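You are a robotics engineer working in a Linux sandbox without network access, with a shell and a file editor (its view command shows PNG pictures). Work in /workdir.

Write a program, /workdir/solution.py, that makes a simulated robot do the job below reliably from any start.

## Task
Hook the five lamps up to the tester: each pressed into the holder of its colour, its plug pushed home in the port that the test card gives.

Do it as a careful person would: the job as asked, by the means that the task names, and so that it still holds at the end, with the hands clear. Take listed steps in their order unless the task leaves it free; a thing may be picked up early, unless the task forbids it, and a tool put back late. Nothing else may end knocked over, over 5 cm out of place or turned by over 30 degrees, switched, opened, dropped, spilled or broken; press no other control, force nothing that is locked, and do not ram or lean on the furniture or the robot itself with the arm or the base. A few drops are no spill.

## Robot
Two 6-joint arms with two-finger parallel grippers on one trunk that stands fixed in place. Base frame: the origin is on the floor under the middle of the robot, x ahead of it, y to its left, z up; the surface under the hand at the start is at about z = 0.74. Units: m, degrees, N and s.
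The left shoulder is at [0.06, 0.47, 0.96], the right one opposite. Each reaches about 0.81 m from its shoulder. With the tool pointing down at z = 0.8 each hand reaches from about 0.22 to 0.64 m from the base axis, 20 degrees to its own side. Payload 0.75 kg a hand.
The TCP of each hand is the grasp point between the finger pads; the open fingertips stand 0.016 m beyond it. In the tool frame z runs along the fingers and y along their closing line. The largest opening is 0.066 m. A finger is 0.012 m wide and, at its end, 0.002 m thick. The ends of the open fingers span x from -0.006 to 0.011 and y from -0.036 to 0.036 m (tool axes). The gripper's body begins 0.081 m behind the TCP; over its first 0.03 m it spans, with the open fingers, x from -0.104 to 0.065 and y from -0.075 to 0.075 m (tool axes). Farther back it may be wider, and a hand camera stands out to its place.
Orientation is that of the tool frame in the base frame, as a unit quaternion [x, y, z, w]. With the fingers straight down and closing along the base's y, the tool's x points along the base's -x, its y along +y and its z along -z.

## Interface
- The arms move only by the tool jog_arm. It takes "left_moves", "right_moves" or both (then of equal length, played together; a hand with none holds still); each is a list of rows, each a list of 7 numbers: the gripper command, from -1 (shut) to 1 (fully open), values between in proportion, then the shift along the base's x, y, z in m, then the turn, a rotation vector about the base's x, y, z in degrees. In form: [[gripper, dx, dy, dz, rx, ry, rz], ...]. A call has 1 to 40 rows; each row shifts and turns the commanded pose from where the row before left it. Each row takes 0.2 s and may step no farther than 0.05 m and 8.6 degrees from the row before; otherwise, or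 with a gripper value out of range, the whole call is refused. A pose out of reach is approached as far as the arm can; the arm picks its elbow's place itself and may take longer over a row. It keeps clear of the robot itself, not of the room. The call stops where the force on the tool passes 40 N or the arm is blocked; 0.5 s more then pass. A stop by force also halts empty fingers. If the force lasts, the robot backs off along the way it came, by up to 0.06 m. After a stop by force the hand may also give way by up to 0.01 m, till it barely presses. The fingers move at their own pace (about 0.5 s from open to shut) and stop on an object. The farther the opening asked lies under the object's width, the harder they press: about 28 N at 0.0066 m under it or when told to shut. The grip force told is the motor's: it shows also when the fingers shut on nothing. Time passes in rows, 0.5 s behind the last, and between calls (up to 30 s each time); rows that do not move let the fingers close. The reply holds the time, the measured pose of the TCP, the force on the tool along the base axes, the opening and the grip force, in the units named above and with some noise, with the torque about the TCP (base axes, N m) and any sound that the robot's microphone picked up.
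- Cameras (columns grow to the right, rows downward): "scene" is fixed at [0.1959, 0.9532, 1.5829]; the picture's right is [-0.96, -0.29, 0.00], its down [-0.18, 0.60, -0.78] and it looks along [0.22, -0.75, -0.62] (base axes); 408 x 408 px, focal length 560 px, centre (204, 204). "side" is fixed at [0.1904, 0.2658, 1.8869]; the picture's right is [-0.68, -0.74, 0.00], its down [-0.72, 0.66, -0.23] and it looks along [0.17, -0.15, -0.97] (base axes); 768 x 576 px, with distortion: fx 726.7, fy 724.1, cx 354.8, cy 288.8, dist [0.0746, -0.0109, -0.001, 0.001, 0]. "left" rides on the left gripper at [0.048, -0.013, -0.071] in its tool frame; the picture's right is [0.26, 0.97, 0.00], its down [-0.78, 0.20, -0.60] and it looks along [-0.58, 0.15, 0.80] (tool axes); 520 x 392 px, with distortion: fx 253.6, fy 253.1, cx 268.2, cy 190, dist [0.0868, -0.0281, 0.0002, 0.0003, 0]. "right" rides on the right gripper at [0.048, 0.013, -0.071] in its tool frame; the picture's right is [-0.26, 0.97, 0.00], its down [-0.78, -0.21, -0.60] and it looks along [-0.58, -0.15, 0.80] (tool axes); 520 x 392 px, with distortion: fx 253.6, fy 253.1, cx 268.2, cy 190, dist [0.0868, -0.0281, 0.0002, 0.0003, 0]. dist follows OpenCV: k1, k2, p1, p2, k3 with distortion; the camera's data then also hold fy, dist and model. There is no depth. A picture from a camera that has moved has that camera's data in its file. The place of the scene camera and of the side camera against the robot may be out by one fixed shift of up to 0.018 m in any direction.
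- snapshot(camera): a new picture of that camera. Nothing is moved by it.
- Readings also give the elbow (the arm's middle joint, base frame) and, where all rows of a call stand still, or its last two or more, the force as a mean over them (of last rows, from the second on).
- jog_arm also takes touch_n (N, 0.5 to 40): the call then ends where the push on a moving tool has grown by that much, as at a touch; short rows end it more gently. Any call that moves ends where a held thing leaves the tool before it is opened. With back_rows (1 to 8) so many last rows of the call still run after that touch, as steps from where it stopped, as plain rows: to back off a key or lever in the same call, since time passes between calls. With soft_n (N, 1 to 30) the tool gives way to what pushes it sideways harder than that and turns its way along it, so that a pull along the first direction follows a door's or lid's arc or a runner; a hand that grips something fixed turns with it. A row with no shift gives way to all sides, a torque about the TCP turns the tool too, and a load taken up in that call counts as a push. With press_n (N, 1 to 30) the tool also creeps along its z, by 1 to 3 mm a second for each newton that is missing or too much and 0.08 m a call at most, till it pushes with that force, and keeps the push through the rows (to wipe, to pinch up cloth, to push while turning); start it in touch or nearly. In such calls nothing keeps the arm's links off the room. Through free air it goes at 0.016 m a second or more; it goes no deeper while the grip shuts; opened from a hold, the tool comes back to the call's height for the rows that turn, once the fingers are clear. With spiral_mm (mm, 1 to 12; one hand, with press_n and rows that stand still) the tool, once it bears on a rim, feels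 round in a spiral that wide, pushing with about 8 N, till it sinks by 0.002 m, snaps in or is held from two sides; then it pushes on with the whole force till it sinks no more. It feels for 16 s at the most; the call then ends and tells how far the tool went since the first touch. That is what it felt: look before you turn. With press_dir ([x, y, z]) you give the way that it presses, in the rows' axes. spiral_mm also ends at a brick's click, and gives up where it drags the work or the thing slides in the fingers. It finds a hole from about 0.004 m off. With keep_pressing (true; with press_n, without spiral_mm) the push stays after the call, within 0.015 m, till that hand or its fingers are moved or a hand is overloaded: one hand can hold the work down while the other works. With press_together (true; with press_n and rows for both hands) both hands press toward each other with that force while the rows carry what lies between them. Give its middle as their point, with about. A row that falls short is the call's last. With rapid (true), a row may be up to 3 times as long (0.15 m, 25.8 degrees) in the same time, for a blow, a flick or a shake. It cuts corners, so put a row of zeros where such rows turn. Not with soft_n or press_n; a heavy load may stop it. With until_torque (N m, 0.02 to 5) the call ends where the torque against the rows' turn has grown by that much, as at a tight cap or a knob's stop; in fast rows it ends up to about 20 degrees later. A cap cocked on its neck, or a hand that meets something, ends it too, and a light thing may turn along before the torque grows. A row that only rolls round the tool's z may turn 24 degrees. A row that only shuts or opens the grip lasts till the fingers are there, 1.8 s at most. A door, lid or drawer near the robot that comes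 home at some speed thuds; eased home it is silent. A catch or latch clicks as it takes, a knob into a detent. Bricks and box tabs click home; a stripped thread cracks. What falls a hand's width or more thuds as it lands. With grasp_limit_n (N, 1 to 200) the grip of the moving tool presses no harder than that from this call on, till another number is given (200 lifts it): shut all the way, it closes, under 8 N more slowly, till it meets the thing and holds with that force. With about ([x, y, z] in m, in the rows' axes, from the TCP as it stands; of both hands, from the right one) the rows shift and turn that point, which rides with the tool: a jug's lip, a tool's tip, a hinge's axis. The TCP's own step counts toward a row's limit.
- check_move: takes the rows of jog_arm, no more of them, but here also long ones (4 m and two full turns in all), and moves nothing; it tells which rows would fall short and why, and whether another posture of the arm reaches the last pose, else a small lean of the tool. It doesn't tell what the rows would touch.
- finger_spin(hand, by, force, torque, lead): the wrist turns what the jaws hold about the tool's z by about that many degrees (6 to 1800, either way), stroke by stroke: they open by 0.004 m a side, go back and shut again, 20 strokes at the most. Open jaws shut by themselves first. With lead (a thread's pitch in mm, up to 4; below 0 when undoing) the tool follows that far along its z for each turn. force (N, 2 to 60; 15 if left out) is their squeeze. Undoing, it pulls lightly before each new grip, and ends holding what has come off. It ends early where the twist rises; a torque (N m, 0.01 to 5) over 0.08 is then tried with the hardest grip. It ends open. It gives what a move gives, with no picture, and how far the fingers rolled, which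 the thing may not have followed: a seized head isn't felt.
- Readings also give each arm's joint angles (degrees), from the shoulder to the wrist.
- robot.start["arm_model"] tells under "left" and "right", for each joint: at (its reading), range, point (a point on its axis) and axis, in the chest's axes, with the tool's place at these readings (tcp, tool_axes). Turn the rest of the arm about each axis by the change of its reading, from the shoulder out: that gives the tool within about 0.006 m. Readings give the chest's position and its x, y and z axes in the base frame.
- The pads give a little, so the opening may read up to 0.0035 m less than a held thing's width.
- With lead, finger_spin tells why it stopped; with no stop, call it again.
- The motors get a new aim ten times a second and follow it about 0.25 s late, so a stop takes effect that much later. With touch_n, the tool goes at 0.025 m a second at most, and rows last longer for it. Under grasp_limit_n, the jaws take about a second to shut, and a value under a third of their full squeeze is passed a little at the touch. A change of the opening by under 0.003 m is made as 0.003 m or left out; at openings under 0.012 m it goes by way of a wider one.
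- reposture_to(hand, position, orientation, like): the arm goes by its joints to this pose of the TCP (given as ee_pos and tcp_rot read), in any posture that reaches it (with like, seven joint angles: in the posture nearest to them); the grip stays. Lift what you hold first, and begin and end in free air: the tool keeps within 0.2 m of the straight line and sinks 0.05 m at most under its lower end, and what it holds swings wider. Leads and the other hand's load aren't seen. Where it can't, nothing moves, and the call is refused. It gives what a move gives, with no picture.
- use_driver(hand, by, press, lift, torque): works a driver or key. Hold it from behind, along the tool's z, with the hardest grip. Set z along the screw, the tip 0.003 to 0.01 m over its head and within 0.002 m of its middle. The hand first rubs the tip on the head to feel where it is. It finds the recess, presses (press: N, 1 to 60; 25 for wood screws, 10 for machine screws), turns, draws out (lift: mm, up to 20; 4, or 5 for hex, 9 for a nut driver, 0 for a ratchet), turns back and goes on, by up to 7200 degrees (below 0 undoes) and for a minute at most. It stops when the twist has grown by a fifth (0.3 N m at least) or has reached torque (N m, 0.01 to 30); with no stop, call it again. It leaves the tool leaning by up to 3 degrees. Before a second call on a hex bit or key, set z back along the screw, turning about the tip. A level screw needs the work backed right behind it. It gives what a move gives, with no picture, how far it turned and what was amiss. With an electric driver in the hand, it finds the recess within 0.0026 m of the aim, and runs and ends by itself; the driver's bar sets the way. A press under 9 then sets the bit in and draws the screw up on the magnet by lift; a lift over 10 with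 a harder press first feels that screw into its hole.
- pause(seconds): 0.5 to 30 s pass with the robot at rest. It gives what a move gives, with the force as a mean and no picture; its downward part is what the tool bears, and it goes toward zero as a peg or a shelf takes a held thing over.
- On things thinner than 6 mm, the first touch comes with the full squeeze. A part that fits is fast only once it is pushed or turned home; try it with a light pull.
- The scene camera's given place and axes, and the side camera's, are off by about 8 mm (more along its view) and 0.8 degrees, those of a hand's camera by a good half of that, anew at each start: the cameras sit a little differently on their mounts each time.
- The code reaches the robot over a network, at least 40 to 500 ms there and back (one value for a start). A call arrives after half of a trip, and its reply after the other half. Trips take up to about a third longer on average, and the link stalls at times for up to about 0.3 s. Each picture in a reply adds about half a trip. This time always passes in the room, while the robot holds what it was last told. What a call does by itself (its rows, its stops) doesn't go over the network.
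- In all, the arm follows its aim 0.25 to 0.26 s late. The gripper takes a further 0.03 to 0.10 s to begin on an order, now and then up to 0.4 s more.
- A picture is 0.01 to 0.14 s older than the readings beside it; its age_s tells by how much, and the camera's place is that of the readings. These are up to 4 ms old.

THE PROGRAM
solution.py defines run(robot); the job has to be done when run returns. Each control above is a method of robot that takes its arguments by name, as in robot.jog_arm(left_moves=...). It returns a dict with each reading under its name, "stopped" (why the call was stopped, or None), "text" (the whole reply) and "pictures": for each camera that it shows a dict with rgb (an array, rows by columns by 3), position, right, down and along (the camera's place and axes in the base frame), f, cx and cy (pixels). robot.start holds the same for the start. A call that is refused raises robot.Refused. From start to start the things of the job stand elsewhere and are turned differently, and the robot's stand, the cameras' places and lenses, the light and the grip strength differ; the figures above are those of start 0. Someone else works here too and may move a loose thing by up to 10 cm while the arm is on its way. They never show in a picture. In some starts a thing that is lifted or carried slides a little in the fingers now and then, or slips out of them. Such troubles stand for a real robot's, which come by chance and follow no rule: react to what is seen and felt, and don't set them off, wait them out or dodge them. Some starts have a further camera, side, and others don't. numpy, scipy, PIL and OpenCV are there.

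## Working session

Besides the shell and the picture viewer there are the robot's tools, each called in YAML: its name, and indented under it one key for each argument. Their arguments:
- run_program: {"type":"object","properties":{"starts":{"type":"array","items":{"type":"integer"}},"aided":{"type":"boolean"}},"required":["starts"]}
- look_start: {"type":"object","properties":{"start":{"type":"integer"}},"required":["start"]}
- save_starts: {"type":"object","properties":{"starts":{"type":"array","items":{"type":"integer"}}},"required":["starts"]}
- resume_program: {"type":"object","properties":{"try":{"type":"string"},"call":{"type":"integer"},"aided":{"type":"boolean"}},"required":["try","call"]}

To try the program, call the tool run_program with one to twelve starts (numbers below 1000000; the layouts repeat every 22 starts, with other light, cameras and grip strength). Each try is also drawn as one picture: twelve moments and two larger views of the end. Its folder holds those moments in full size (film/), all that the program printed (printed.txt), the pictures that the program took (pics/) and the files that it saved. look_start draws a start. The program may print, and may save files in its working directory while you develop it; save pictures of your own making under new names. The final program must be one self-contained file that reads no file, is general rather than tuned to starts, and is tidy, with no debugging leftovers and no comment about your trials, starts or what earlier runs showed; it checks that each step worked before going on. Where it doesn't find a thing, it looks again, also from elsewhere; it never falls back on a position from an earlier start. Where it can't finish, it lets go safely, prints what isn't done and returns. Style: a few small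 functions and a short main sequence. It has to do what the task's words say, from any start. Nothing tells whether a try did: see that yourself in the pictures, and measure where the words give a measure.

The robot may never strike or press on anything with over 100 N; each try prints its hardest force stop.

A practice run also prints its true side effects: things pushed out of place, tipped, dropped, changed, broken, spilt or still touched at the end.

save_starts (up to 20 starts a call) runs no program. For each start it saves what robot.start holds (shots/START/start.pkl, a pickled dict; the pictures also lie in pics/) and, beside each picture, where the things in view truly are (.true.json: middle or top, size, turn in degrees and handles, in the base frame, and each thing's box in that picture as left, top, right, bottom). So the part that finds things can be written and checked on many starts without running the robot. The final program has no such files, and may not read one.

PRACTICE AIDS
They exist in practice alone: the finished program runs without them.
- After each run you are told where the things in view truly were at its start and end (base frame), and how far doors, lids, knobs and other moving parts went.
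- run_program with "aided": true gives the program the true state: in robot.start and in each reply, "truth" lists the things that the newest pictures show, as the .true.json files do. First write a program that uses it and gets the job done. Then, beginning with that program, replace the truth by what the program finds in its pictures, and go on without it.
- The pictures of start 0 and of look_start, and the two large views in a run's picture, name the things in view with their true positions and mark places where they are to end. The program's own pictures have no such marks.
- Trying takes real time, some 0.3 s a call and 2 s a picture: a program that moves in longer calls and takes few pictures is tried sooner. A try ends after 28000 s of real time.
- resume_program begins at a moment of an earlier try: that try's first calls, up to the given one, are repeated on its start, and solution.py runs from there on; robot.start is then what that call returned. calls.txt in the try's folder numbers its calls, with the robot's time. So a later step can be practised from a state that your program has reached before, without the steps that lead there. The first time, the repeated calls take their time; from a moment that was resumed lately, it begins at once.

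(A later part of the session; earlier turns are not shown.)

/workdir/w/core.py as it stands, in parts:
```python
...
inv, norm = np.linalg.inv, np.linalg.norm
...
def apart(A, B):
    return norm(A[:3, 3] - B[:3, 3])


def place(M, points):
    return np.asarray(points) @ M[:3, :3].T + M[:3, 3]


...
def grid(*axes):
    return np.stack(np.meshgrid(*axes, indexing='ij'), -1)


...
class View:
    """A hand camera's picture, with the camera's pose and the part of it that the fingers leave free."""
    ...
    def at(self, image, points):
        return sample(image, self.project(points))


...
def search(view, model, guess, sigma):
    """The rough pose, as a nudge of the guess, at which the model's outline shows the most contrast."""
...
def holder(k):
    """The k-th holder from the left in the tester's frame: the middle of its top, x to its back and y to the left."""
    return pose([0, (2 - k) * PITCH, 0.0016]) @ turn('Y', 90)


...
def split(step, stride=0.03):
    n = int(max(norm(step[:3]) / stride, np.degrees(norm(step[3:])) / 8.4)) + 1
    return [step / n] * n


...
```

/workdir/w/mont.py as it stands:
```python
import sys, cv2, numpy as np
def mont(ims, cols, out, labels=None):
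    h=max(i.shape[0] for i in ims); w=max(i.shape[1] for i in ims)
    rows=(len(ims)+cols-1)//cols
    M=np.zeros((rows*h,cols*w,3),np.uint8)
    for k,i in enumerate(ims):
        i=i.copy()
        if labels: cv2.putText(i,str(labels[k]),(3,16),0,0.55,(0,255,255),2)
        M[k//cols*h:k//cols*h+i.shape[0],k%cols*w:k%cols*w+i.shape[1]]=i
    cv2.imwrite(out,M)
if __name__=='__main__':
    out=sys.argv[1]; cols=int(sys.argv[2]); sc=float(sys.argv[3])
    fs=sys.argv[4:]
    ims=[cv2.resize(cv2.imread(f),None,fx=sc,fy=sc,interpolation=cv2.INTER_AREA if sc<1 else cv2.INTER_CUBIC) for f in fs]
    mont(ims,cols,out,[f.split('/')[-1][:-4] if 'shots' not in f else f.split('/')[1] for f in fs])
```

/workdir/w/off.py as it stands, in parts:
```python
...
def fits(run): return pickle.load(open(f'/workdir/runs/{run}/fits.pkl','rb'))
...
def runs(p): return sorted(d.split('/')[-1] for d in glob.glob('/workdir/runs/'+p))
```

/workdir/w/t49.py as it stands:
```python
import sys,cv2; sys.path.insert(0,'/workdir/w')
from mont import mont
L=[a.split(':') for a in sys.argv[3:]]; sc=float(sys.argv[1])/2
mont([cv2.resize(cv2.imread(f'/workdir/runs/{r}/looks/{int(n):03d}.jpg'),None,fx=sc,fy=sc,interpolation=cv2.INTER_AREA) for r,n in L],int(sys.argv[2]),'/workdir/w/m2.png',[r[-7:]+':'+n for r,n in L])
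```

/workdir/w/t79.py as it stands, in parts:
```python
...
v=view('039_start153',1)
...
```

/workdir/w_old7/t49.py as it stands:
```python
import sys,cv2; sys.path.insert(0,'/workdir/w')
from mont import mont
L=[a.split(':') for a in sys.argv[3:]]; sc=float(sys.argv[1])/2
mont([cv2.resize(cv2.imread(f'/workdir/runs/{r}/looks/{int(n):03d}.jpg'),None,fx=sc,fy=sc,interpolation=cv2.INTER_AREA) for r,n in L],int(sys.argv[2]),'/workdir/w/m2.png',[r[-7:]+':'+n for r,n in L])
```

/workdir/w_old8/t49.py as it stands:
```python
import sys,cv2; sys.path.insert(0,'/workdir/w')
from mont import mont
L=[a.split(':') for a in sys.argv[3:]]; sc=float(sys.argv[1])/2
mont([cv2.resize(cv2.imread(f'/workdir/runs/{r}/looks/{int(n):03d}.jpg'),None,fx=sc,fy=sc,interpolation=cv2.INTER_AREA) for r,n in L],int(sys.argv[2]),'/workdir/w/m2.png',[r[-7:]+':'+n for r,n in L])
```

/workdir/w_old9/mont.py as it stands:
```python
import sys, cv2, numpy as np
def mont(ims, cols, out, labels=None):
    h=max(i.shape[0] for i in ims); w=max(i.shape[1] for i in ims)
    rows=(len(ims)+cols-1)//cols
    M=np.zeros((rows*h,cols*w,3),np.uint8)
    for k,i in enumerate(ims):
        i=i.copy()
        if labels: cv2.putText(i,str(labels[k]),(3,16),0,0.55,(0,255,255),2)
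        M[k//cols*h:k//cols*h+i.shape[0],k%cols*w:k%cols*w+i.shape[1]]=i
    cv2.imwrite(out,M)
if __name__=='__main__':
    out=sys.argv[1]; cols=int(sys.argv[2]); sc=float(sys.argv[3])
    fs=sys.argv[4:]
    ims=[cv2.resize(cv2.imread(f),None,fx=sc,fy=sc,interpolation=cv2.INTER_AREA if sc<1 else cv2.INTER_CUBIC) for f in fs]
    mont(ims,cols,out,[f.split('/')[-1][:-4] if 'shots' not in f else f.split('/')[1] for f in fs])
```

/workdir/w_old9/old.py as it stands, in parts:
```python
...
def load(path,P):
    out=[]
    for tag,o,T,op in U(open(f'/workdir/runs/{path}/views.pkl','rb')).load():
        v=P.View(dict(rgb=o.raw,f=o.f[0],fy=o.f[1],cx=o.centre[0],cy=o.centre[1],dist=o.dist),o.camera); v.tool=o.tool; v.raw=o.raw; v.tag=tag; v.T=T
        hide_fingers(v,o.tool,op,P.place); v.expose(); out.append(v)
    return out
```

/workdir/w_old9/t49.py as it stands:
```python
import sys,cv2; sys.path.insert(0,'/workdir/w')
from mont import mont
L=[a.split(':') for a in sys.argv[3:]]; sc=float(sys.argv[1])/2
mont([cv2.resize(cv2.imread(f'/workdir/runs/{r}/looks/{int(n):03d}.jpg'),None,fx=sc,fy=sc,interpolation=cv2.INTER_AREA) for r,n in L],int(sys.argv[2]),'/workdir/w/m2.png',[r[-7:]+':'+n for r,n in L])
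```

```bash
cd /workdir && awk '/#52 look/,/#78 look/' runs/052_start243/log.txt | grep -v "fit " | cut -c1-230
```

```text
 247   538     #52 look right [ 423. -167.  972.] [42. 18. 84. -6. 70. 29.]
 250   547     land -> off [-1.6 -0.6 -0.4 -0.0 -0.3 -0.4] z817 w4.0 k1.8 (-39.1 4N) (4.6 5N) (-0.4 4N)
 251   548     brace -7.0 F [-7.4 -6.6 21.6] at [-38. -74.  16.] [ 24.  36. 108.  94.  42. -40.]
 252   550     brace -12.488530470003735 F [-7.7 -4.6 27.4] at [-38. -74.  16.] [ 24.  36. 108.  94.  42. -40.]
 258   562       > heard: snap
 260   568    brace 0.0 F [ 3.4  2.  -6.1] at [-36. -61.  20.] [ 24.  34. 109.  91.  42. -34.]
 261   572    push SNAP 17.5N 4.5 5.1 5.9 6.6 7.2 7.3 11.1 (11.1 -0.1 -1.0) F [22 19 28 26 31 24]
 263   574 mount =========== white lamp
 263   574  plan -> left cost 2.25 angle 140 skew 0 rolls 0,30 goal (0,0,2 h0 e-90)
 266   580   #53 look left [514. 223. 847.] [ 40.  28. 111. -91.  32. 117.]
 266   580  approach -> left cost 2.25 angle 140 skew 0 rolls 0,30 goal (0,0,2 h0 e-90)
 267   585   land -> off [0.5 1.8 -1.3 0.2 0.0 -0.6] z818 w6.0 k1.7 (-29.2 3N) (-1.3 4N)
 268   585   #54 look left [561. 208. 819.] [ 38.  38.  99. -92.  30. 117.]
 269   588   land -> off [0.6 -0.5 0.1 0.3 -0.8 -0.5] z796 w1.8 k1.7 (-22.7 4N) (0.1 5N)
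 270   589  pick -> opening 0.0197 off [-0.2 0.0 0.3 0.0 -0.0 0.0]
 276   607   laid (312,107,746 h133 e0)
 279   612     #55 look left [387. -42. 876.] [ 67.  37.  87. -72.  33.  92.]
 279   612     see_held -> [1.1 -0.1 0.3 0.0 -1.3 0.7]
 281   614     #56 look left [480. -83. 883.] [ 60.  51.  57. -45.  35.  58.]
 281   614     see_held -> [1.1 -0.2 0.1 0.0 -1.4 0.7]
 283   618     land -> off [0.8 1.5 -1.0 0.1 -0.3 -0.0] z850 w3.0 k0.9 (-33.0 0N) (-6.3 4N) (-1.0 3N)
 284   618     #57 look left [485. -79. 851.] [ 59.  54.  57. -48.  33.  63.]
 284   618     see_held -> [1.1 -0.2 -0.6 0.0 -0.8 0.7]
 290   629    poke MISS (-4.0 -1.8 -2.6) (-0.4 2.5 6.7) q55,57 slip 1,-1
 294   636     #58 look left [388. -39. 874.] [ 67.  37.  87. -70.  32.  92.]
 294   636     see_held -> [0.9 -0.2 -0.2 0.0 -2.2 0.5]
 296   638     #59 look left [476. -85. 881.] [ 60.  52.  55. -44.  36.  57.]
 296   638     see_held -> [0.9 -0.3 0.2 0.0 -2.3 0.3]
 298   643     land -> off [-0.1 0.2 0.4 -0.1 -0.2 -0.1] z851 w3.0 k0.8 (-29.9 2N) (-7.2 3N) (0.4 3N)
 299   643     #60 look left [486. -78. 850.] [ 59.  55.  55. -46.  35.  60.]
 299   643     see_held -> [0.8 -0.3 0.6 0.0 -3.0 0.3]
 304   652    poke in (-2.0 1.1 -2.1) (7.6 0.6 -3.9) q54,57 slip 1,-3
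 315   679    push FAIL 25.4N 7.6 7.7 7.9 9.3 9.5 10.3 10.8 13.8 15.3 16.8 17.9 (17.9 0.2 -8.7) F [12 15 19 20 22 31 27 31 31 33]
 316   679    #61 look left [478. -76. 825.] [ 59.  56.  59. -50.  31.  66.]
 316   679    see_held -> [-8.0 -0.4 5.1 0.0 -6.9 0.6]
 318   682  plan -> right cost 0.69 angle 115 skew 0 rolls -30,-20 goal (0,0,2 h0 e-90)
 321   693   #62 look right [441. -95. 906.] [ 53.  28.  84. -29.  53.  67.]
 321   693   see_seated -> white lamp [-4.1 -0.4 -0.8 0.0 0.7 0.0]  true [0.496, -0.068, 0.81] tilt 2 rel [ 0.  0. 42.]
 321   693  approach -> right cost 0.77 angle 115 skew 0 rolls -30,-20 goal (0,0,2 h0 e-90)
 322   696   land -> off [2.9 -3.1 -0.0 -0.3 -0.1 -0.2] z855 w6.0 k1.2 (-50.9 1N) (-0.0 2N)
 323   696   #63 look right [476. -74. 855.] [ 48.  40.  72. -18.  53.  56.]
 324   698   land -> off [1.3 0.5 -0.8 0.0 0.0 -0.2] z827 w1.8 k1.0 (-28.3 2N) (-0.8 3N)
 325   700  pick -> opening 0.0197 off [-1.3 0.0 -0.5 -0.0 -0.0 -0.0]
 337   728   push FAIL 24.9N 7.2 7.5 8.2 8.2 8.3 8.6 8.5 10.3 11.5 13.3 13.6 14.1 (14.1 1.0 0.4) F [10 10 15 18 20 23 23 25 28 30 33]
 339   730  plan -> right cost 1.38 angle 125 skew 0 rolls -30,-10 goal (0,0,2 h0 e-90)
 341   733   #64 look right [445. -78. 907.] [ 54.  29.  84. -31.  50.  69.]
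 341   733   see_seated -> white lamp [-4.1 -0.3 -1.1 0.0 0.7 -0.5]  true [0.496, -0.068, 0.81] tilt 2 rel [ 0.  0. 42.]
 341   733  approach -> right cost 1.34 angle 125 skew 0 rolls -30,-10 goal (0,0,2 h0 e-90)
 343   738   land -> off [0.7 -1.6 -1.4 -1.1 0.4 -0.1] z851 w6.0 k1.0 (-55.5 -2N) (-5.4 1N) (-1.4 2N)
 344   738   #65 look right [471. -76. 852.] [ 52.  37.  82. -34.  43.  72.]
 346   743   land -> off [-0.9 0.4 0.1 -1.1 -0.5 -0.1] z824 w1.8 k1.0 (-27.8 2N) (1.6 2N) (0.1 3N)
 347   744  pick -> opening 0.0197 off [0.1 0.0 1.2 -0.0 0.0 0.0]
 359   772   push FAIL 25.3N 8.3 8.6 8.9 9.2 9.3 9.3 9.4 9.9 11.5 13.0 15.9 17.3 (17.3 -0.6 -0.7) F [10 12 13 15 17 21 23 23 26 27 30]
 361   775  plan -> right cost 2.04 angle 135 skew 0 rolls -20,0 goal (0,0,2 h0 e-90)
 364   778   #66 look right [427. -70. 886.] [ 61.  34.  85. -50.  56.  96.]
 364   778   see_seated -> white lamp False  true [0.432, -0.053, 0.882] tilt 25 rel [-63.  19. 114.]
 364   778   !! SETBACK the white lamp is not where it was
 364   778  PRINT the white lamp is not where it was; trying again
 364   778  recover 
 364   778  find white lamp
 366   782   #67 look right [422. -78. 925.] [50. 34. 66. -8. 74. 53.]
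 366   782   see_seated -> white lamp False  true [0.423, -0.052, 0.915] tilt 6 rel [-72.  21. 147.]
 368   785   #68 look right [ 424. -147.  930.] [44. 24. 83. -7. 67. 46.]
 368   785   see_seated -> white lamp False  true [0.425, -0.121, 0.919] tilt 6 rel [-75. -48. 151.]
 370   789   #69 look right [390. -32. 920.] [ 58.  31.  74. -15.  60.  49.]
 370   789   see_seated -> white lamp False  true [0.386, -0.003, 0.912] tilt 4 rel [-105.   73.  144.]
 372   792   #70 look right [ 508. -149.  915.] [ 40.  32.  74. -15.  59.  46.]
 372   792   see_seated -> white lamp False  true [0.511, -0.122, 0.906] tilt 2 rel [ 11. -55. 138.]
 374   796   #71 look right [426. -79. 931.] [50. 34. 66. -8. 74. 51.]
 374   796   see_seated -> white lamp False  true [0.428, -0.053, 0.921] tilt 9 rel [-67.  20. 153.]
 376   799   #72 look right [ 417. -147.  925.] [45. 23. 84. -8. 66. 48.]
 376   799   see_seated -> white lamp False  true [0.419, -0.121, 0.915] tilt 10 rel [-81. -47. 147.]
 378   803   #73 look right [395. -30. 918.] [ 57.  32.  73. -14.  60.  48.]
 378   803   see_seated -> white lamp False  true [0.391, -0.002, 0.909] tilt 0 rel [-100.   73.  141.]
 380   806   #74 look right [ 510. -146.  914.] [ 40.  32.  73. -15.  60.  46.]
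 380   806   see_seated -> white lamp False  true [0.513, -0.118, 0.905] tilt 2 rel [ 13. -51. 137.]
 381   812      > heard: thud
 383   817   #75 look left [492.  39. 891.] [ 51.  41.  66. -23.  52.  46.]
 383   817   see_seated -> white lamp False  true [0.402, -0.374, 0.751] tilt 90 rel [-115. -299.  -17.]
 386   828   #76 look right [ 298. -155.  927.] [ 58.   9. 105. -10.  62.  62.]
 386   828   see_seated -> white lamp [-1.7 2.3 -2.0 -0.1 3.5 -9.3]  true [0.402, -0.374, 0.751] tilt 90 rel [-115. -299.  -17.]
 386   828  find -> (490,-74,792 h-149 e-79) true [0.402, -0.374, 0.751] tilt 90 rel [-115. -299.  -17.]
 386   828  plan -> right cost 2.99 angle 145 skew 0 rolls -30,-10 goal (0,0,2 h0 e-90)
 388   831   #77 look right [425. -65. 882.] [ 61.  32.  89. -55.  50.  90.]
 388   831   see_seated -> white lamp False  true [0.402, -0.374, 0.751] tilt 90 rel [-115. -299.  -17.]
 388   831   !! SETBACK the white lamp is not where it was
 388   831  PRINT the white lamp is not where it was; trying again
 388   831  recover 
 388   831  find white lamp
 390   835   #78 look right [421. -83. 924.] [50. 33. 68. -9. 73. 52.]
```

```bash
cd /workdir/w && python3 t49.py 0.5 3 052_start243:{57,60,61,62,63,64,65,66,67,73,74,75}
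```

```text
(no output)
```

View /workdir/w/m2.png

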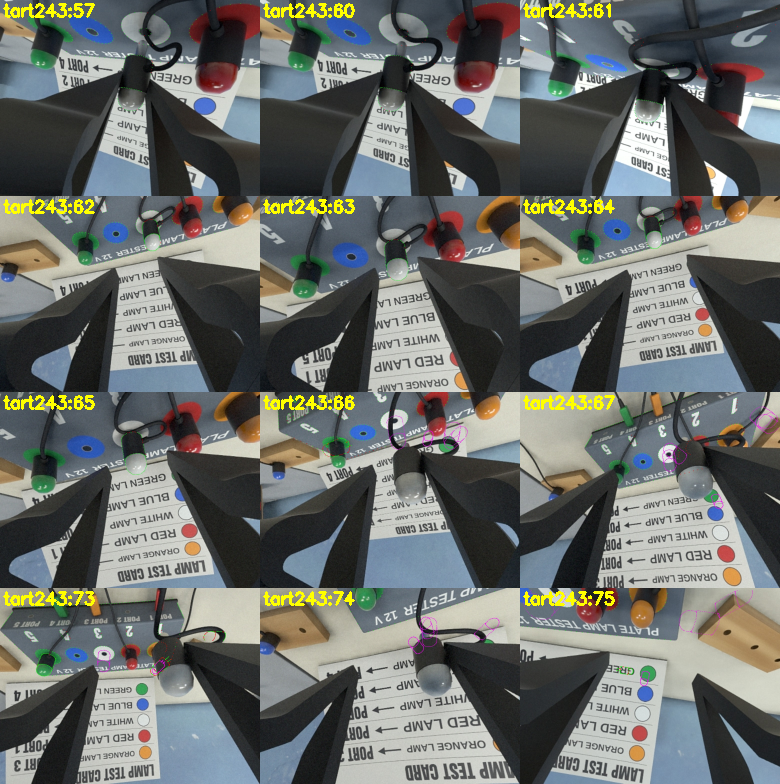

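```bash
cd /workdir/w && python3 - <<'E'
import cv2,pickle,numpy as np
ims=[]
for n in (54,55,56,57,60,61,62,63,65):
    im=pickle.load(open(f'../runs/052_start243/looks/{n:03d}.pkl','rb'))['pic']['rgb'][...,::-1]
    im=(255*(im/255.)**.7).astype(np.uint8)
    im=cv2.resize(im[0:240,170:430],None,fx=2,fy=2,interpolation=cv2.INTER_CUBIC); cv2.putText(im,str(n),(5,20),0,.7,(0,255,255),2); ims.append(im)
cv2.imwrite('m2.png',np.vstack([np.hstack(ims[i:i+3]) for i in (0,3,6)]))
E
```

```text
(no output)
```

View /workdir/w/m2.png

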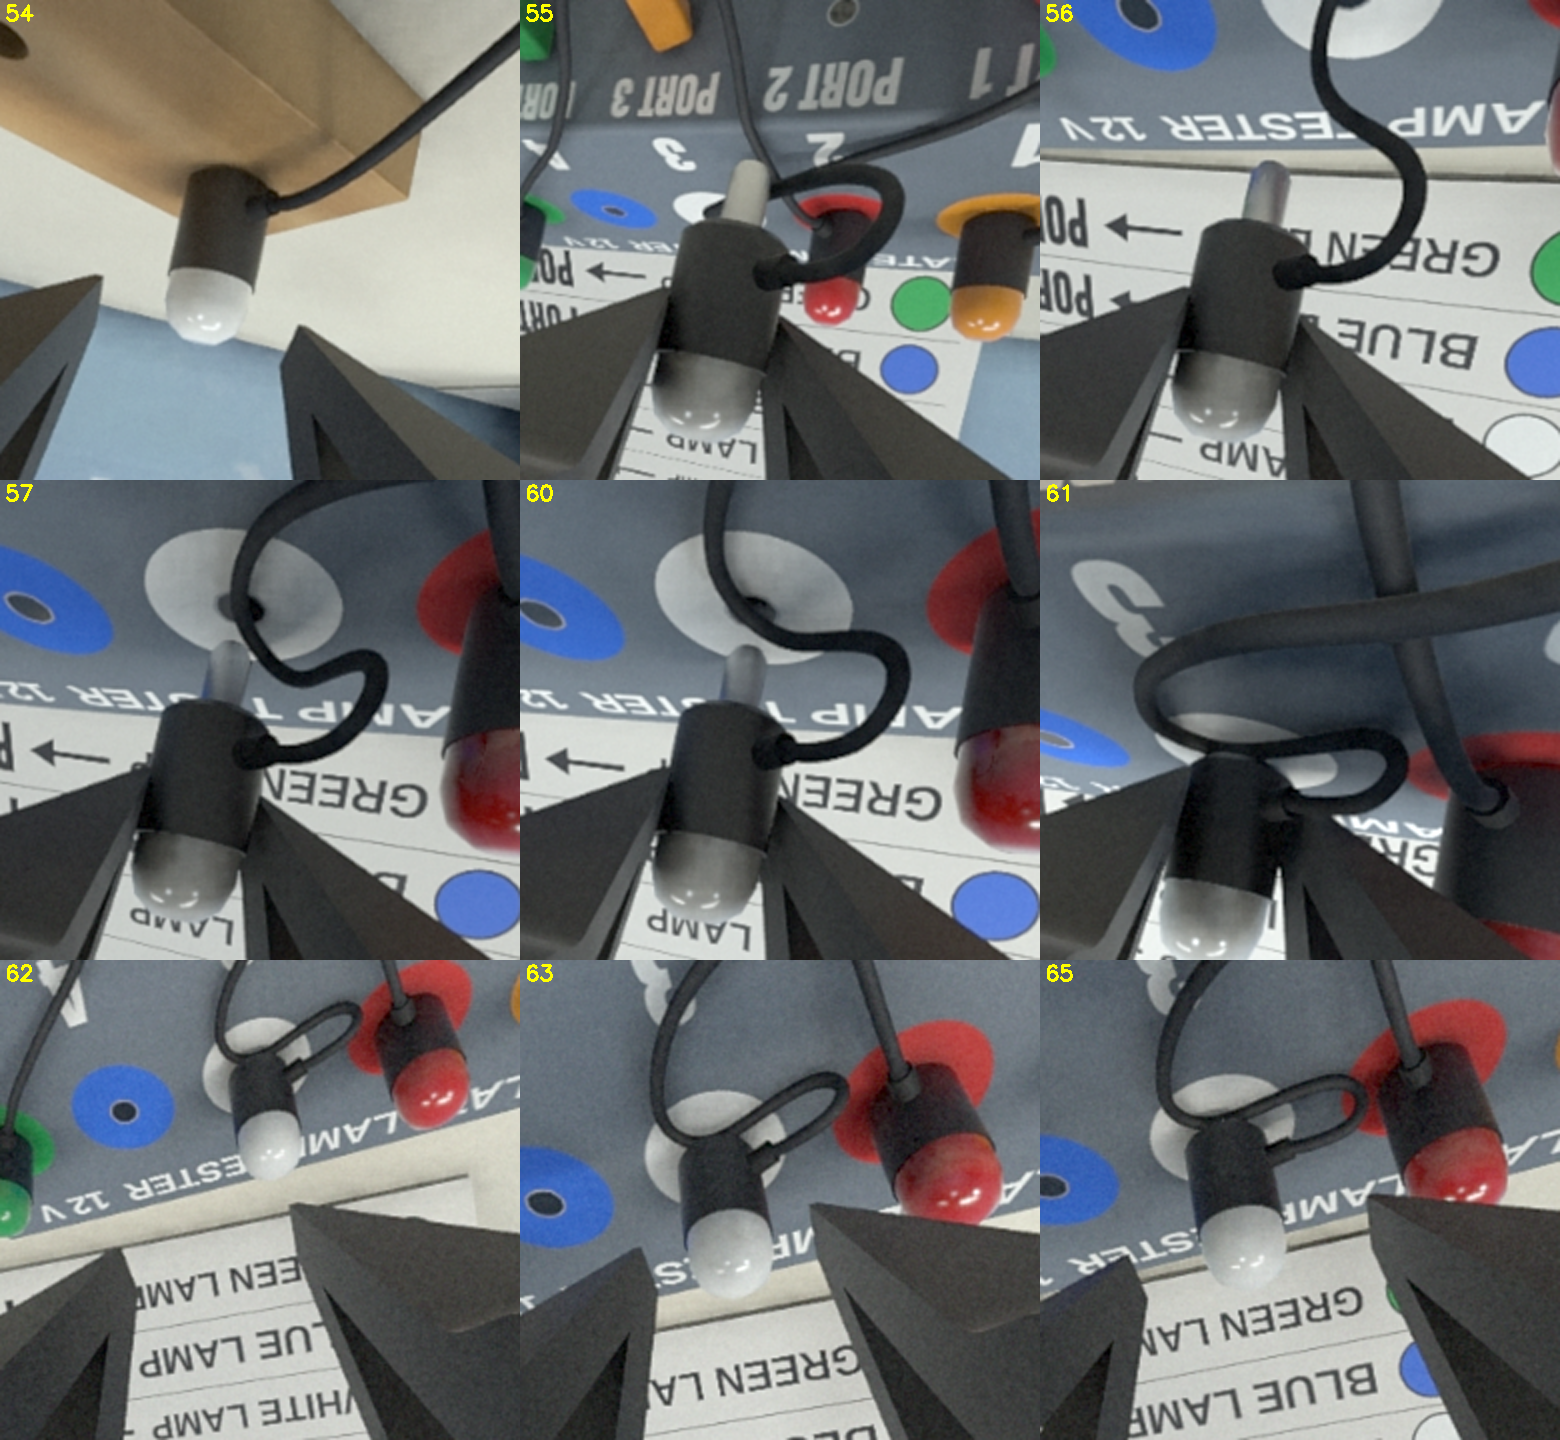

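```bash
cd /workdir/w && cat off.py t49.py; cat > t88.py <<'E'
from off import *
import cv2
out=[]
for pat in ('037*','039*','043*','052*'):
  for run in runs(pat):
    F=fits(run); P=pickle.load(open(f'/workdir/runs/{run}/pokes.pkl','rb')); L=open(f'/workdir/runs/{run}/log.txt').read().split('\n')
    for c,n,name,side,t0,t1,r,q in P:
        if 'lamp' not in name: continue
        T=max([x for x in F if x[0]==n and x[1]=='tester'],key=lambda x:x[5],default=[None]*6)[4]
        H=max([x for x in F if x[0]==n and x[1]==name],key=lambda x:x[5],default=[None]*6)[4]
        if T is None or H is None: continue
        d=pickle.load(open(f'/workdir/runs/{run}/looks/{n:03d}.pkl','rb')); v=View(d['pic'],d['camera'])
        k=min(range(5),key=lambda k:apart(T@holder(k),H)); m=holder(k)[:3,3]*[1,1,0]
        g=place(T,m+grid(np.arange(0.025,-0.04,-.0005),np.arange(0.03,-0.03,-.0005),[0.002])[:,:,0])
        im=v.at(v.rgb,g)
        i=next(i for i,l in enumerate(L) if l.startswith(f'{c:4d}') and 'poke' in l); res='-'
        for l in L[i+1:]:
            if ' push ' in l: res=' '.join(l.split()[3:5]); break
            if 'look' in l: break
        out.append((run,n,name,r,res,im))
pickle.dump(out,open('discs.pkl','wb')); print(len(out))
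E
python3 t88.py
```

```text
"""offline helpers"""
import sys,glob,pickle,re,time; sys.path.insert(0,'/workdir/w')
import core,dev
from core import *
from dev import mm,ps,draw
from mont import mont
def view(run,n):
    d=pickle.load(open(f'/workdir/runs/{run}/looks/{n:03d}.pkl','rb')); v=View(d['pic'],d['camera'])
    for side,hull in itertools.product((-1,1),FINGER_HULLS): v.hide(place(d['tool'],(hull+[0,d['opening']/2,0])*[1,side,1]))
    v.expose(); v.d=d; v.run,v.n=run,n
    return v
def canvas(v,z=2): return cv2.resize((255*(np.clip(v.d['pic']['rgb']/255.*v.rgb.mean()/v.d['pic']['rgb'].mean(),0,1))**.8).astype(np.uint8)[...,::-1],None,fx=z,fy=z,interpolation=cv2.INTER_CUBIC)
def crop(v,model,M,centre=None,r=55,z=3):
    im=canvas(v,z); 
    if M is not None and model: draw(v,model,M,im,z)
    c=(v.project(M[:3,3] if centre is None else centre)*z).astype(int); im=cv2.copyMakeBorder(im,*[r*z]*4,0); c=np.clip(c,0,[520*z,392*z])
    return im[c[1]:c[1]+2*r*z,c[0]:c[0]+2*r*z]
def fits(run): return pickle.load(open(f'/workdir/runs/{run}/fits.pkl','rb'))
def thing(name): c,k=name.split(); return (Lamp if k=='lamp' else Plug)(c)
def truth(v,name):
    c,k=name.split(); return v.d['truth'].get(c+(' plate lamp' if k=='lamp' else ' lamp plug'))
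def true_tester(v):
    T=v.d['truth'].get('lamp tester'); return T and pose([*T['centre'][:2],TESTER_TOP])@turn('Z',(T['yaw']+180)%180-90)
def runs(p): return sorted(d.split('/')[-1] for d in glob.glob('/workdir/runs/'+p))
import sys,cv2; sys.path.insert(0,'/workdir/w')
from mont import mont
L=[a.split(':') for a in sys.argv[3:]]; sc=float(sys.argv[1])/2
mont([cv2.resize(cv2.imread(f'/workdir/runs/{r}/looks/{int(n):03d}.jpg'),None,fx=sc,fy=sc,interpolation=cv2.INTER_AREA) for r,n in L],int(sys.argv[2]),'/workdir/w/m2.png',[r[-7:]+':'+n for r,n in L])
296
```

```bash
cd /workdir/w && cat > t89.py <<'E'
from off import *
O=pickle.load(open('discs.pkl','rb'))
g=grid(np.arange(0.025,-0.04,-.0005),np.arange(0.03,-0.03,-.0005)); r=norm(g,axis=2)
ring=(r>.0055)&(r<.011)&(g[...,0]<.003); disc=(r>.006)&(r<.016)
def dark(im): v=im.max(2); return (v[ring]<.45*np.percentile(v[disc],70)).mean()
O.sort(key=lambda o:-dark(o[5]))
print(np.round([dark(o[5]) for o in O[:60]],2))
mont([cv2.resize((255*(np.clip(o[5]/255,0,1))**.7).astype(np.uint8)[...,::-1],None,fx=1.5,fy=1.5) for o in O[:32]],8,'m2.png',[f'{o[0][9:]}:{o[1]} {o[4][:7] if o[3] else "miss"}' for o in O[:32]])
print([(o[0][9:],o[1],o[4],round(dark(o[5]),2)) for o in O if 'FAIL' in o[4]])
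E
python3 t89.py
```

```text
[0.37 0.31 0.29 0.29 0.29 0.28 0.28 0.28 0.28 0.27 0.27 0.27 0.26 0.26 0.25 0.25 0.25 0.24 0.24 0.24 0.23 0.23 0.23 0.23 0.23 0.22 0.22 0.22 0.22 0.22 0.22 0.22 0.21 0.21 0.21 0.21 0.21 0.21 0.21
 0.2  0.2  0.2  0.2  0.2  0.2  0.19 0.19 0.18 0.18 0.18 0.18 0.18 0.18 0.18 0.18 0.17 0.17 0.17 0.17 0.17]
[('243', 225, 'FAIL 25.7N', np.float64(0.29)), ('248', 13, 'FAIL 23.8N', np.float64(0.26)), ('243', 60, 'FAIL 25.4N', np.float64(0.22)), ('259', 37, 'FAIL 25.5N', np.float64(0.11)), ('152', 84, 'FAIL 25.2N', np.float64(0.06)), ('128', 46, 'FAIL 22.6N', np.float64(0.06)), ('242', 72, 'FAIL 24.6N', np.float64(0.04)), ('121', 61, 'FAIL 22.1N', np.float64(0.04)), ('252', 31, 'FAIL 25.2N', np.float64(0.03)), ('175', 16, 'FAIL 25.2N', np.float64(0.03)), ('245', 69, 'FAIL 22.9N', np.float64(0.02)), ('141', 49, 'FAIL 25.2N', np.float64(0.02)), ('144', 51, 'FAIL 25.1N', np.float64(0.02)), ('263', 54, 'FAIL 25.2N', np.float64(0.0)), ('245', 13, 'FAIL 20.6N', np.float64(0.0)), ('249', 53, 'FAIL 20.6N', np.float64(0.0))]
```

View /workdir/w/m2.png

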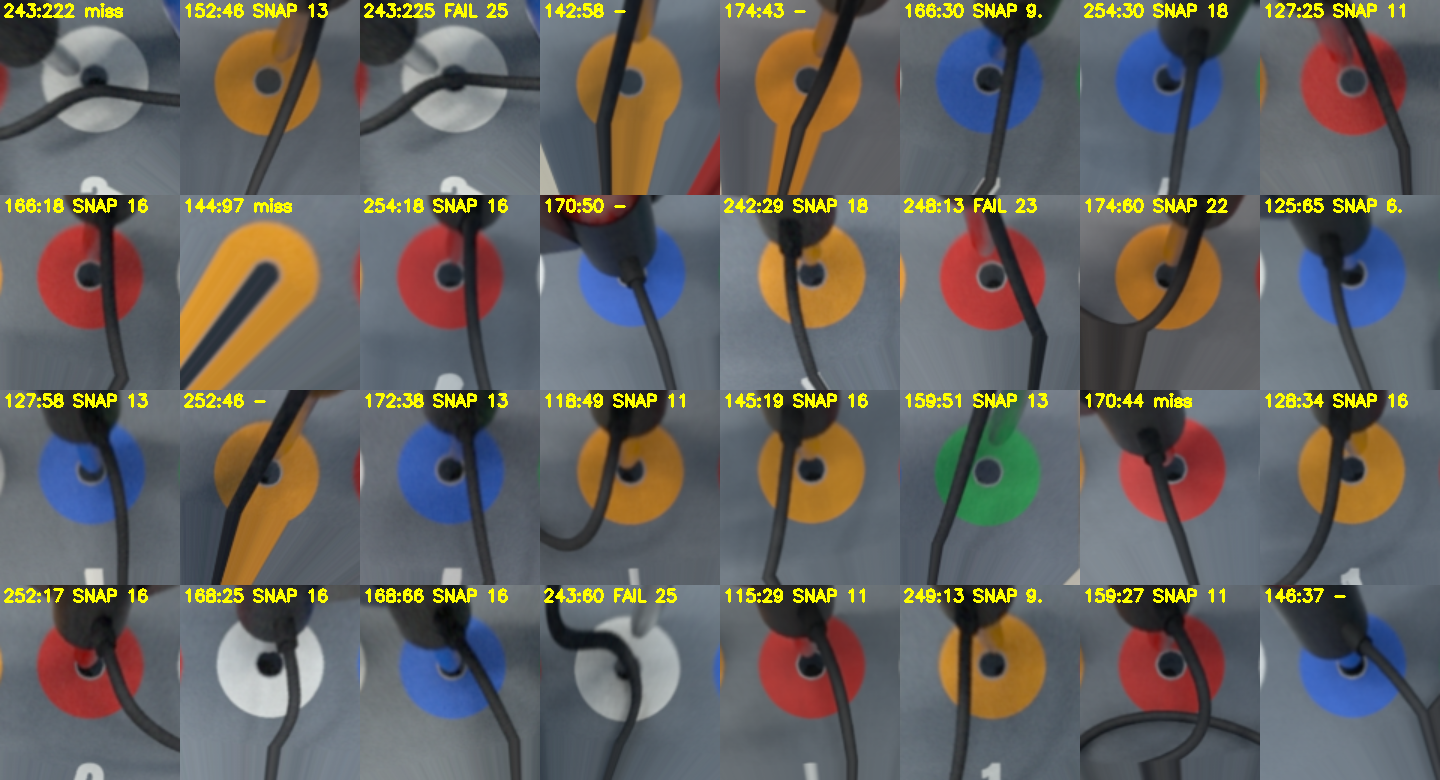

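```bash
cd /workdir && grep -B3 "see_seated -> white lamp \[" runs/052_start243/log.txt | grep -E "fit white|see_seated" | cut -c1-170 | head -40; python3 - <<'E'
import re,glob,numpy as np
A=[]
for f in glob.glob('/workdir/runs/0[345]*/log.txt'):
    if int(f.split('/')[3][:3])<37: continue
    last=None
    for l in open(f):
        m=re.search(r'fit (\w+ \w+) (\d\.\d+)',l)
        if m: last=float(m[2])
        m=re.search(r'see_seated -> (\w+) (\w+) \[([^\]]*)\].*rel \[([^\]]*)\]',l)
        if m: A.append((m[1],m[2],last,*map(float,m[3].split()),*map(float,m[4].split())))
for k in ('lamp','plug'):
    B=np.array([a[2:] for a in A if a[1]==k])
    for nm,s in ((('home',(abs(B[:,7])<3)&(abs(B[:,9]-39)<1.1)),('proud',(abs(B[:,7])<3)&(B[:,9]>40.5)&(B[:,9]<50))) if k=='lamp' else (('home',abs(B[:,7]+69)<1.6),('proud',(B[:,7]<-70.6)&(B[:,7]>-80)))):
        if s.any(): print(k,nm,s.sum(),'proud',np.percentile(-B[s,1],[0,2,50,98,100]).round(1),'share',np.percentile(B[s,0],[0,2,10,50]).round(2),'side',np.percentile(np.hypot(B[s,2],B[s,3]),[50,98,100]).round(1),'tilt',np.percentile(np.hypot(B[s,5],B[s,6]),[50,98,100]).round(1))
E
cd w; python3 t49.py 1 3 052_start243:{76,86,97,108,127,138}
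```

```text
 321   693      fit white lamp 0.80 (491,-76,797 h155 e-87) d[-4.1 -0.4 -0.8 0.0 0.7 0.0] 
 321   693   see_seated -> white lamp [-4.1 -0.4 -0.8 0.0 0.7 0.0]  true [0.496, -0.068, 0.81] tilt 2 rel [ 0.  0. 42.]
 341   733      fit white lamp 0.86 (491,-76,796 h164 e-87) d[-4.1 -0.3 -1.1 0.0 0.7 -0.5] 
 341   733   see_seated -> white lamp [-4.1 -0.3 -1.1 0.0 0.7 -0.5]  true [0.496, -0.068, 0.81] tilt 2 rel [ 0.  0. 42.]
 386   828      fit white lamp 0.58 (490,-74,792 h-149 e-79) d[-1.7 2.3 -2.0 -0.1 3.5 -9.3] 
 386   828   see_seated -> white lamp [-1.7 2.3 -2.0 -0.1 3.5 -9.3]  true [0.402, -0.374, 0.751] tilt 90 rel [-115. -299.  -17.]
 406   861      fit white lamp 0.48 (491,-76,793 h152 e-84) d[-3.0 1.1 -0.3 -0.0 3.4 0.4] 
 406   861   see_seated -> white lamp [-3.0 1.1 -0.3 -0.0 3.4 0.4]  true [0.402, -0.374, 0.751] tilt 90 rel [-115. -299.  -17.]
 432   925      fit white lamp 0.54 (487,-76,791 h-164 e-82) d[-3.0 -0.0 0.1 -0.0 3.4 -4.9] 
 432   925   see_seated -> white lamp [-3.0 -0.0 0.1 -0.0 3.4 -4.9]  true [0.402, -0.374, 0.751] tilt 90 rel [-115. -299.  -17.]
 458   989      fit white lamp 0.54 (487,-78,790 h141 e-81) d[-2.1 -1.5 0.7 0.0 6.2 2.6] 
 458   989   see_seated -> white lamp [-2.1 -1.5 0.7 0.0 6.2 2.6]  true [0.402, -0.374, 0.751] tilt 90 rel [-115. -299.  -17.]
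 542  1146      fit white lamp 0.53 (486,-77,791 h143 e-80) d[-3.4 -1.9 0.1 -0.0 7.3 2.1] 
 542  1146   see_seated -> white lamp [-3.4 -1.9 0.1 -0.0 7.3 2.1]  true [0.405, -0.367, 0.751] tilt 90 rel [-112. -292.  -17.]
 566  1197      fit white lamp 0.51 (490,-74,791 h-141 e-78) d[-1.2 2.5 -1.8 -0.1 2.3 -10.3] 
 566  1197   see_seated -> white lamp [-1.2 2.5 -1.8 -0.1 2.3 -10.3]  true [0.405, -0.367, 0.751] tilt 90
 586  1232      fit white lamp 0.49 (490,-77,794 h-173 e-81) d[-3.6 -0.2 -0.4 -0.0 4.6 -4.6] 
 586  1232   see_seated -> white lamp [-3.6 -0.2 -0.4 -0.0 4.6 -4.6]  true [0.405, -0.367, 0.751] tilt 90 rel [-112. -292.  -17.]
 612  1297      fit white lamp 0.52 (486,-77,791 h148 e-80) d[-3.2 -1.8 0.1 0.0 7.3 1.3] 
 612  1297   see_seated -> white lamp [-3.2 -1.8 0.1 0.0 7.3 1.3]  true [0.405, -0.367, 0.751] tilt 90 rel [-112. -292.  -17.]
 638  1351      fit white lamp 0.58 (487,-77,791 h144 e-80) d[-2.5 -1.5 0.4 -0.0 6.9 2.1] 
 638  1351   see_seated -> white lamp [-2.5 -1.5 0.4 -0.0 6.9 2.1]  true [0.405, -0.367, 0.751] tilt 90 rel [-112. -292.  -17.]
 666  1420      fit white lamp 0.50 (490,-77,793 h-164 e-80) d[-3.2 -0.0 -0.3 -0.0 4.9 -6.7] 
 666  1420   see_seated -> white lamp [-3.2 -0.0 -0.3 -0.0 4.9 -6.7]  true [0.405, -0.367, 0.751] tilt 90 rel [-112. -292.  -17.]
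 688  1462      fit white lamp 0.52 (490,-76,793 h-139 e-79) d[-2.5 1.6 -1.3 0.1 1.4 -10.1] 
 688  1462   see_seated -> white lamp [-2.5 1.6 -1.3 0.1 1.4 -10.1]  true [0.405, -0.367, 0.751] tilt 90 rel [-112. -292.  -17.]
 806  1694      fit white lamp 0.92 (490,-71,796 h157 e-87) d[-2.5 0.1 0.1 0.0 0.1 -0.2] 
 806  1694   see_seated -> white lamp [-2.5 0.1 0.1 0.0 0.1 -0.2]  true [0.496, -0.068, 0.809] tilt 2 rel [ 0.  0. 41.]
 808  1697      fit white lamp 0.94 (490,-76,795 h164 e-87) d[-3.8 -0.3 -1.5 0.0 0.8 -0.1] 
 808  1697   see_seated -> white lamp [-3.8 -0.3 -1.5 0.0 0.8 -0.1]  true [0.496, -0.068, 0.809] tilt 2 rel [ 0.  0. 41.]
lamp home 227 proud [-2.2 -2.  -0.8  1.1  2. ] share [0.81 0.83 0.88 0.92] side [0.8 1.8 2.2] tilt [0.6 1.8 3.2]
lamp proud 58 proud [0.2 0.3 1.  4.1 5.8] share [0.73 0.79 0.86 0.9 ] side [0.5 2.7 2.9] tilt [1.1 6.8 7.1]
plug home 211 proud [-3.4 -2.  -0.6  0.5  1.4] share [0.68 0.68 0.73 0.82] side [0.5 1.8 2.6] tilt [ 2.8  5.9 11.3]
plug proud 20 proud [0.3 0.4 2.6 4.3 4.4] share [0.68 0.7  0.74 0.81] side [0.6 1.2 1.3] tilt [1.8 4.4 4.5]
```

View /workdir/w/m2.png

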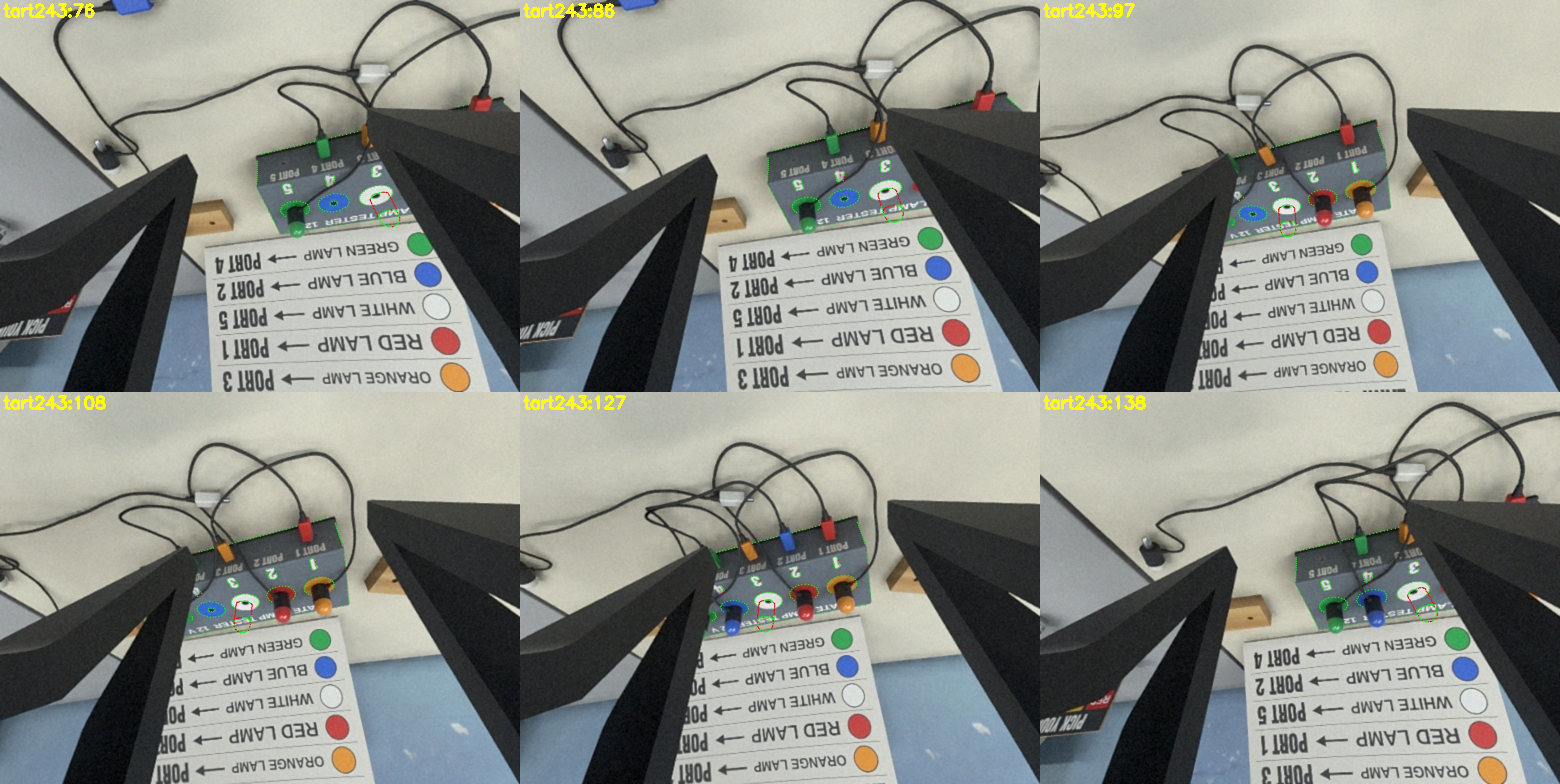

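```bash
cd /workdir && awk '/#48 look/,/#57 look/' runs/052_start249/log.txt | grep -v "fit " | cut -c1-230; echo; awk '/#45 look/,/#62 look/' runs/052_start257/log.txt | grep -v -E "fit |see_held|land" | cut -c1-200
```

```text
 237   534     #48 look right [416.  33. 882.] [ 67.  41.  81. -74.  43. 104.]
 237   534     see_held -> [-0.3 0.3 -2.2 0.0 4.1 -0.2]
 239   536     #49 look right [500.  62. 864.] [ 60.  55.  58. -65.  39.  87.]
 239   536     see_held -> [-0.3 0.5 -2.6 0.0 4.6 0.1]
 241   541     land -> off [-0.6 0.2 2.0 0.3 -0.7 0.3] z836 w3.0 k1.6 (-28.0 3N) (-5.0 3N) (2.0 4N)
 242   541     #50 look right [502.  70. 834.] [ 60.  60.  54. -67.  38.  90.]
 242   541     see_held -> [-0.3 0.5 -2.4 0.0 4.4 0.2]
 246   548    poke MISS (-1.8 -0.6 -0.6) (0.5 1.2 0.5) q60,54 slip -0,4
 250   554     #51 look right [398.  44. 862.] [ 68.  42.  80. -70.  41. 103.]
 250   554     see_held -> [-0.3 0.5 -1.1 0.0 1.0 0.3]
 252   557     #52 look right [502.  60. 861.] [ 59.  55.  55. -58.  40.  80.]
 252   557     see_held -> [-0.3 0.4 -1.7 0.0 1.8 0.3]
 254   562     land -> off [0.2 0.4 1.3 0.1 -0.1 0.3] z836 w3.0 k1.5 (-25.3 2N) (-3.5 3N) (1.3 4N)
 255   562     #53 look right [500.  70. 835.] [ 60.  60.  52. -62.  39.  85.]
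 255   562     see_held -> [-0.4 0.5 -0.0 0.0 0.6 0.5]
 261   573    poke in (-0.2 -2.7 -1.6) (7.8 -1.9 -2.0) q59,55 slip -0,1
 268   587       > stopped in row 4 (right hand): the force on the tool passed its limit at 56 N (the readings are from after the stop); the commanded pose is now the measured one
 268   587    push FAIL 20.6N 7.8 7.8 7.8 7.9 8.0 10.7 12.8 (12.8 -2.8 -4.3) F [ 9 20 17 20 24 25]
 269   587    #54 look right [485.  69. 808.] [ 61.  60.  56. -63.  38.  91.]
 269   587     !! SETBACK the red lamp does not show in the fingers
 269   587  PRINT the red lamp does not show in the fingers; trying again
 269   587  recover 
 271   590  find red lamp
 273   594   #55 look right [ 404. -188.  946.] [43. 14. 94. -8. 64. 47.]
 273   594   see_seated -> red lamp False  true [0.5, 0.084, 0.809] tilt 2
 275   596   #56 look right [ 415. -154.  935.] [44. 21. 86. -8. 66. 47.]
 275   596   see_seated -> red lamp False  true [0.5, 0.084, 0.809] tilt 2
 277   598   #57 look right [ 421. -297.  929.] [ 28.   8. 107.  -5.  57.  30.]

 219   497   #45 look left [448. 315. 798.] [ 33.  36.  95. -28.  66. 132.]
 221   501  pick -> opening 0.011 off [0.9 0.0 0.0 0.0 0.0 0.0]
 224   508     #46 look left [416. -55. 883.] [ 63.  46.  58. -30.  53.  74.]
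 224   508     reconsider left cost 2.17 angle 35 skew 0 rolls 0,-20 goal (-56,-96,-29 h0 e0) slant 0
 226   510     #47 look left [403. -67. 816.] [ 66.  49.  72. -57.  36. 109.]
 229   515     #48 look left [404. -72. 786.] [ 66.  54.  71. -63.  33. 115.]
 232   520    poke MISS (-1.4 -0.3 0.5) (-0.5 -5.3 -1.1) q54,69 slip -3,8
 235   525     #49 look left [406. -57. 901.] [ 63.  39.  72. -37.  38.  86.]
 237   528     #50 look left [402. -65. 819.] [ 66.  48.  74. -60.  34. 112.]
 240   533     #51 look left [403. -73. 787.] [ 67.  54.  71. -67.  34. 118.]
 243   538    poke MISS (-2.1 0.4 0.1) (0.6 -5.0 -1.5) q54,70 slip -2,8
 247   544     #52 look left [408. -51. 892.] [ 63.  38.  74. -37.  36.  87.]
 249   546     #53 look left [400. -62. 812.] [ 67.  49.  75. -65.  36. 116.]
 252   552     #54 look left [403. -74. 787.] [ 67.  54.  71. -69.  34. 120.]
 255   557    poke MISS (-2.6 -0.9 -0.2) (0.9 -6.3 -0.7) q54,70 slip -2,9
 258   562     #55 look left [404. -59. 902.] [ 64.  39.  72. -37.  38.  87.]
 260   565     #56 look left [402. -66. 822.] [ 67.  49.  74. -66.  35. 118.]
 263   570     #57 look left [402. -75. 788.] [ 68.  54.  70. -68.  36. 119.]
 266   576    poke MISS (-1.7 1.9 -0.2) (2.7 -1.1 -2.4) q54,70 slip -4,10
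 269   581     #58 look left [404. -58. 901.] [ 64.  39.  72. -37.  38.  87.]
 271   583     #59 look left [400. -64. 816.] [ 68.  50.  73. -66.  39. 120.]
 274   588     #60 look left [403. -75. 788.] [ 68.  55.  68. -63.  38. 118.]
 279   598    poke in (-1.8 0.3 1.3) (3.6 -1.6 -0.5) q55,67 slip -2,8
 279   598    hold_down right y -96
 281   602     #61 look right [ 454. -108.  976.] [43. 40. 46. -2. 95. 43.]
 285   613     brace -7.0 F [ 1.3 -0.2  8.1] at [  27. -124.   -1.] [28. 45. 81. 53. 37.  8.]
 286   614     brace -13.0 F [-2.7 -1.5 15.4] at [  27. -124.   -2.] [28. 45. 81. 53. 37.  8.]
 287   616     brace -19.0 F [ 0.3  1.5 20.9] at [  27. -124.   -2.] [28. 45. 81. 53. 37.  8.]
 288   617     brace -25.0 F [12.2  6.4 25.8] at [  27. -124.   -2.] [28. 45. 81. 53. 37.  7.]
 295   632       > heard: snap
 297   640    brace 0.0 F [ 0.5 -1.  -5.4] at [  41. -112.   20.] [28. 43. 80. 51. 39. 12.]
 298   645    push SNAP 20.5N 3.6 4.2 4.6 5.3 6.1 6.1 6.6 11.7 (11.7 -1.5 1.2) F [12 16 24 28 24 25 25]
 300   648 mount =========== green lamp
 300   648  plan -> left cost 2.42 angle 135 skew 0 rolls -10,30 goal (0,-96,2 h0 e-90)
 303   654   #62 look left [467. 329. 856.] [ 32.  15. 128. -89.  29. 120.]
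```

```bash
cd /workdir/w && python3 t49.py 1 3 052_start249:{50,53,54} 052_start257:{48,54,60} 052_start253:{45,50,53}
```

```text
(no output)
```

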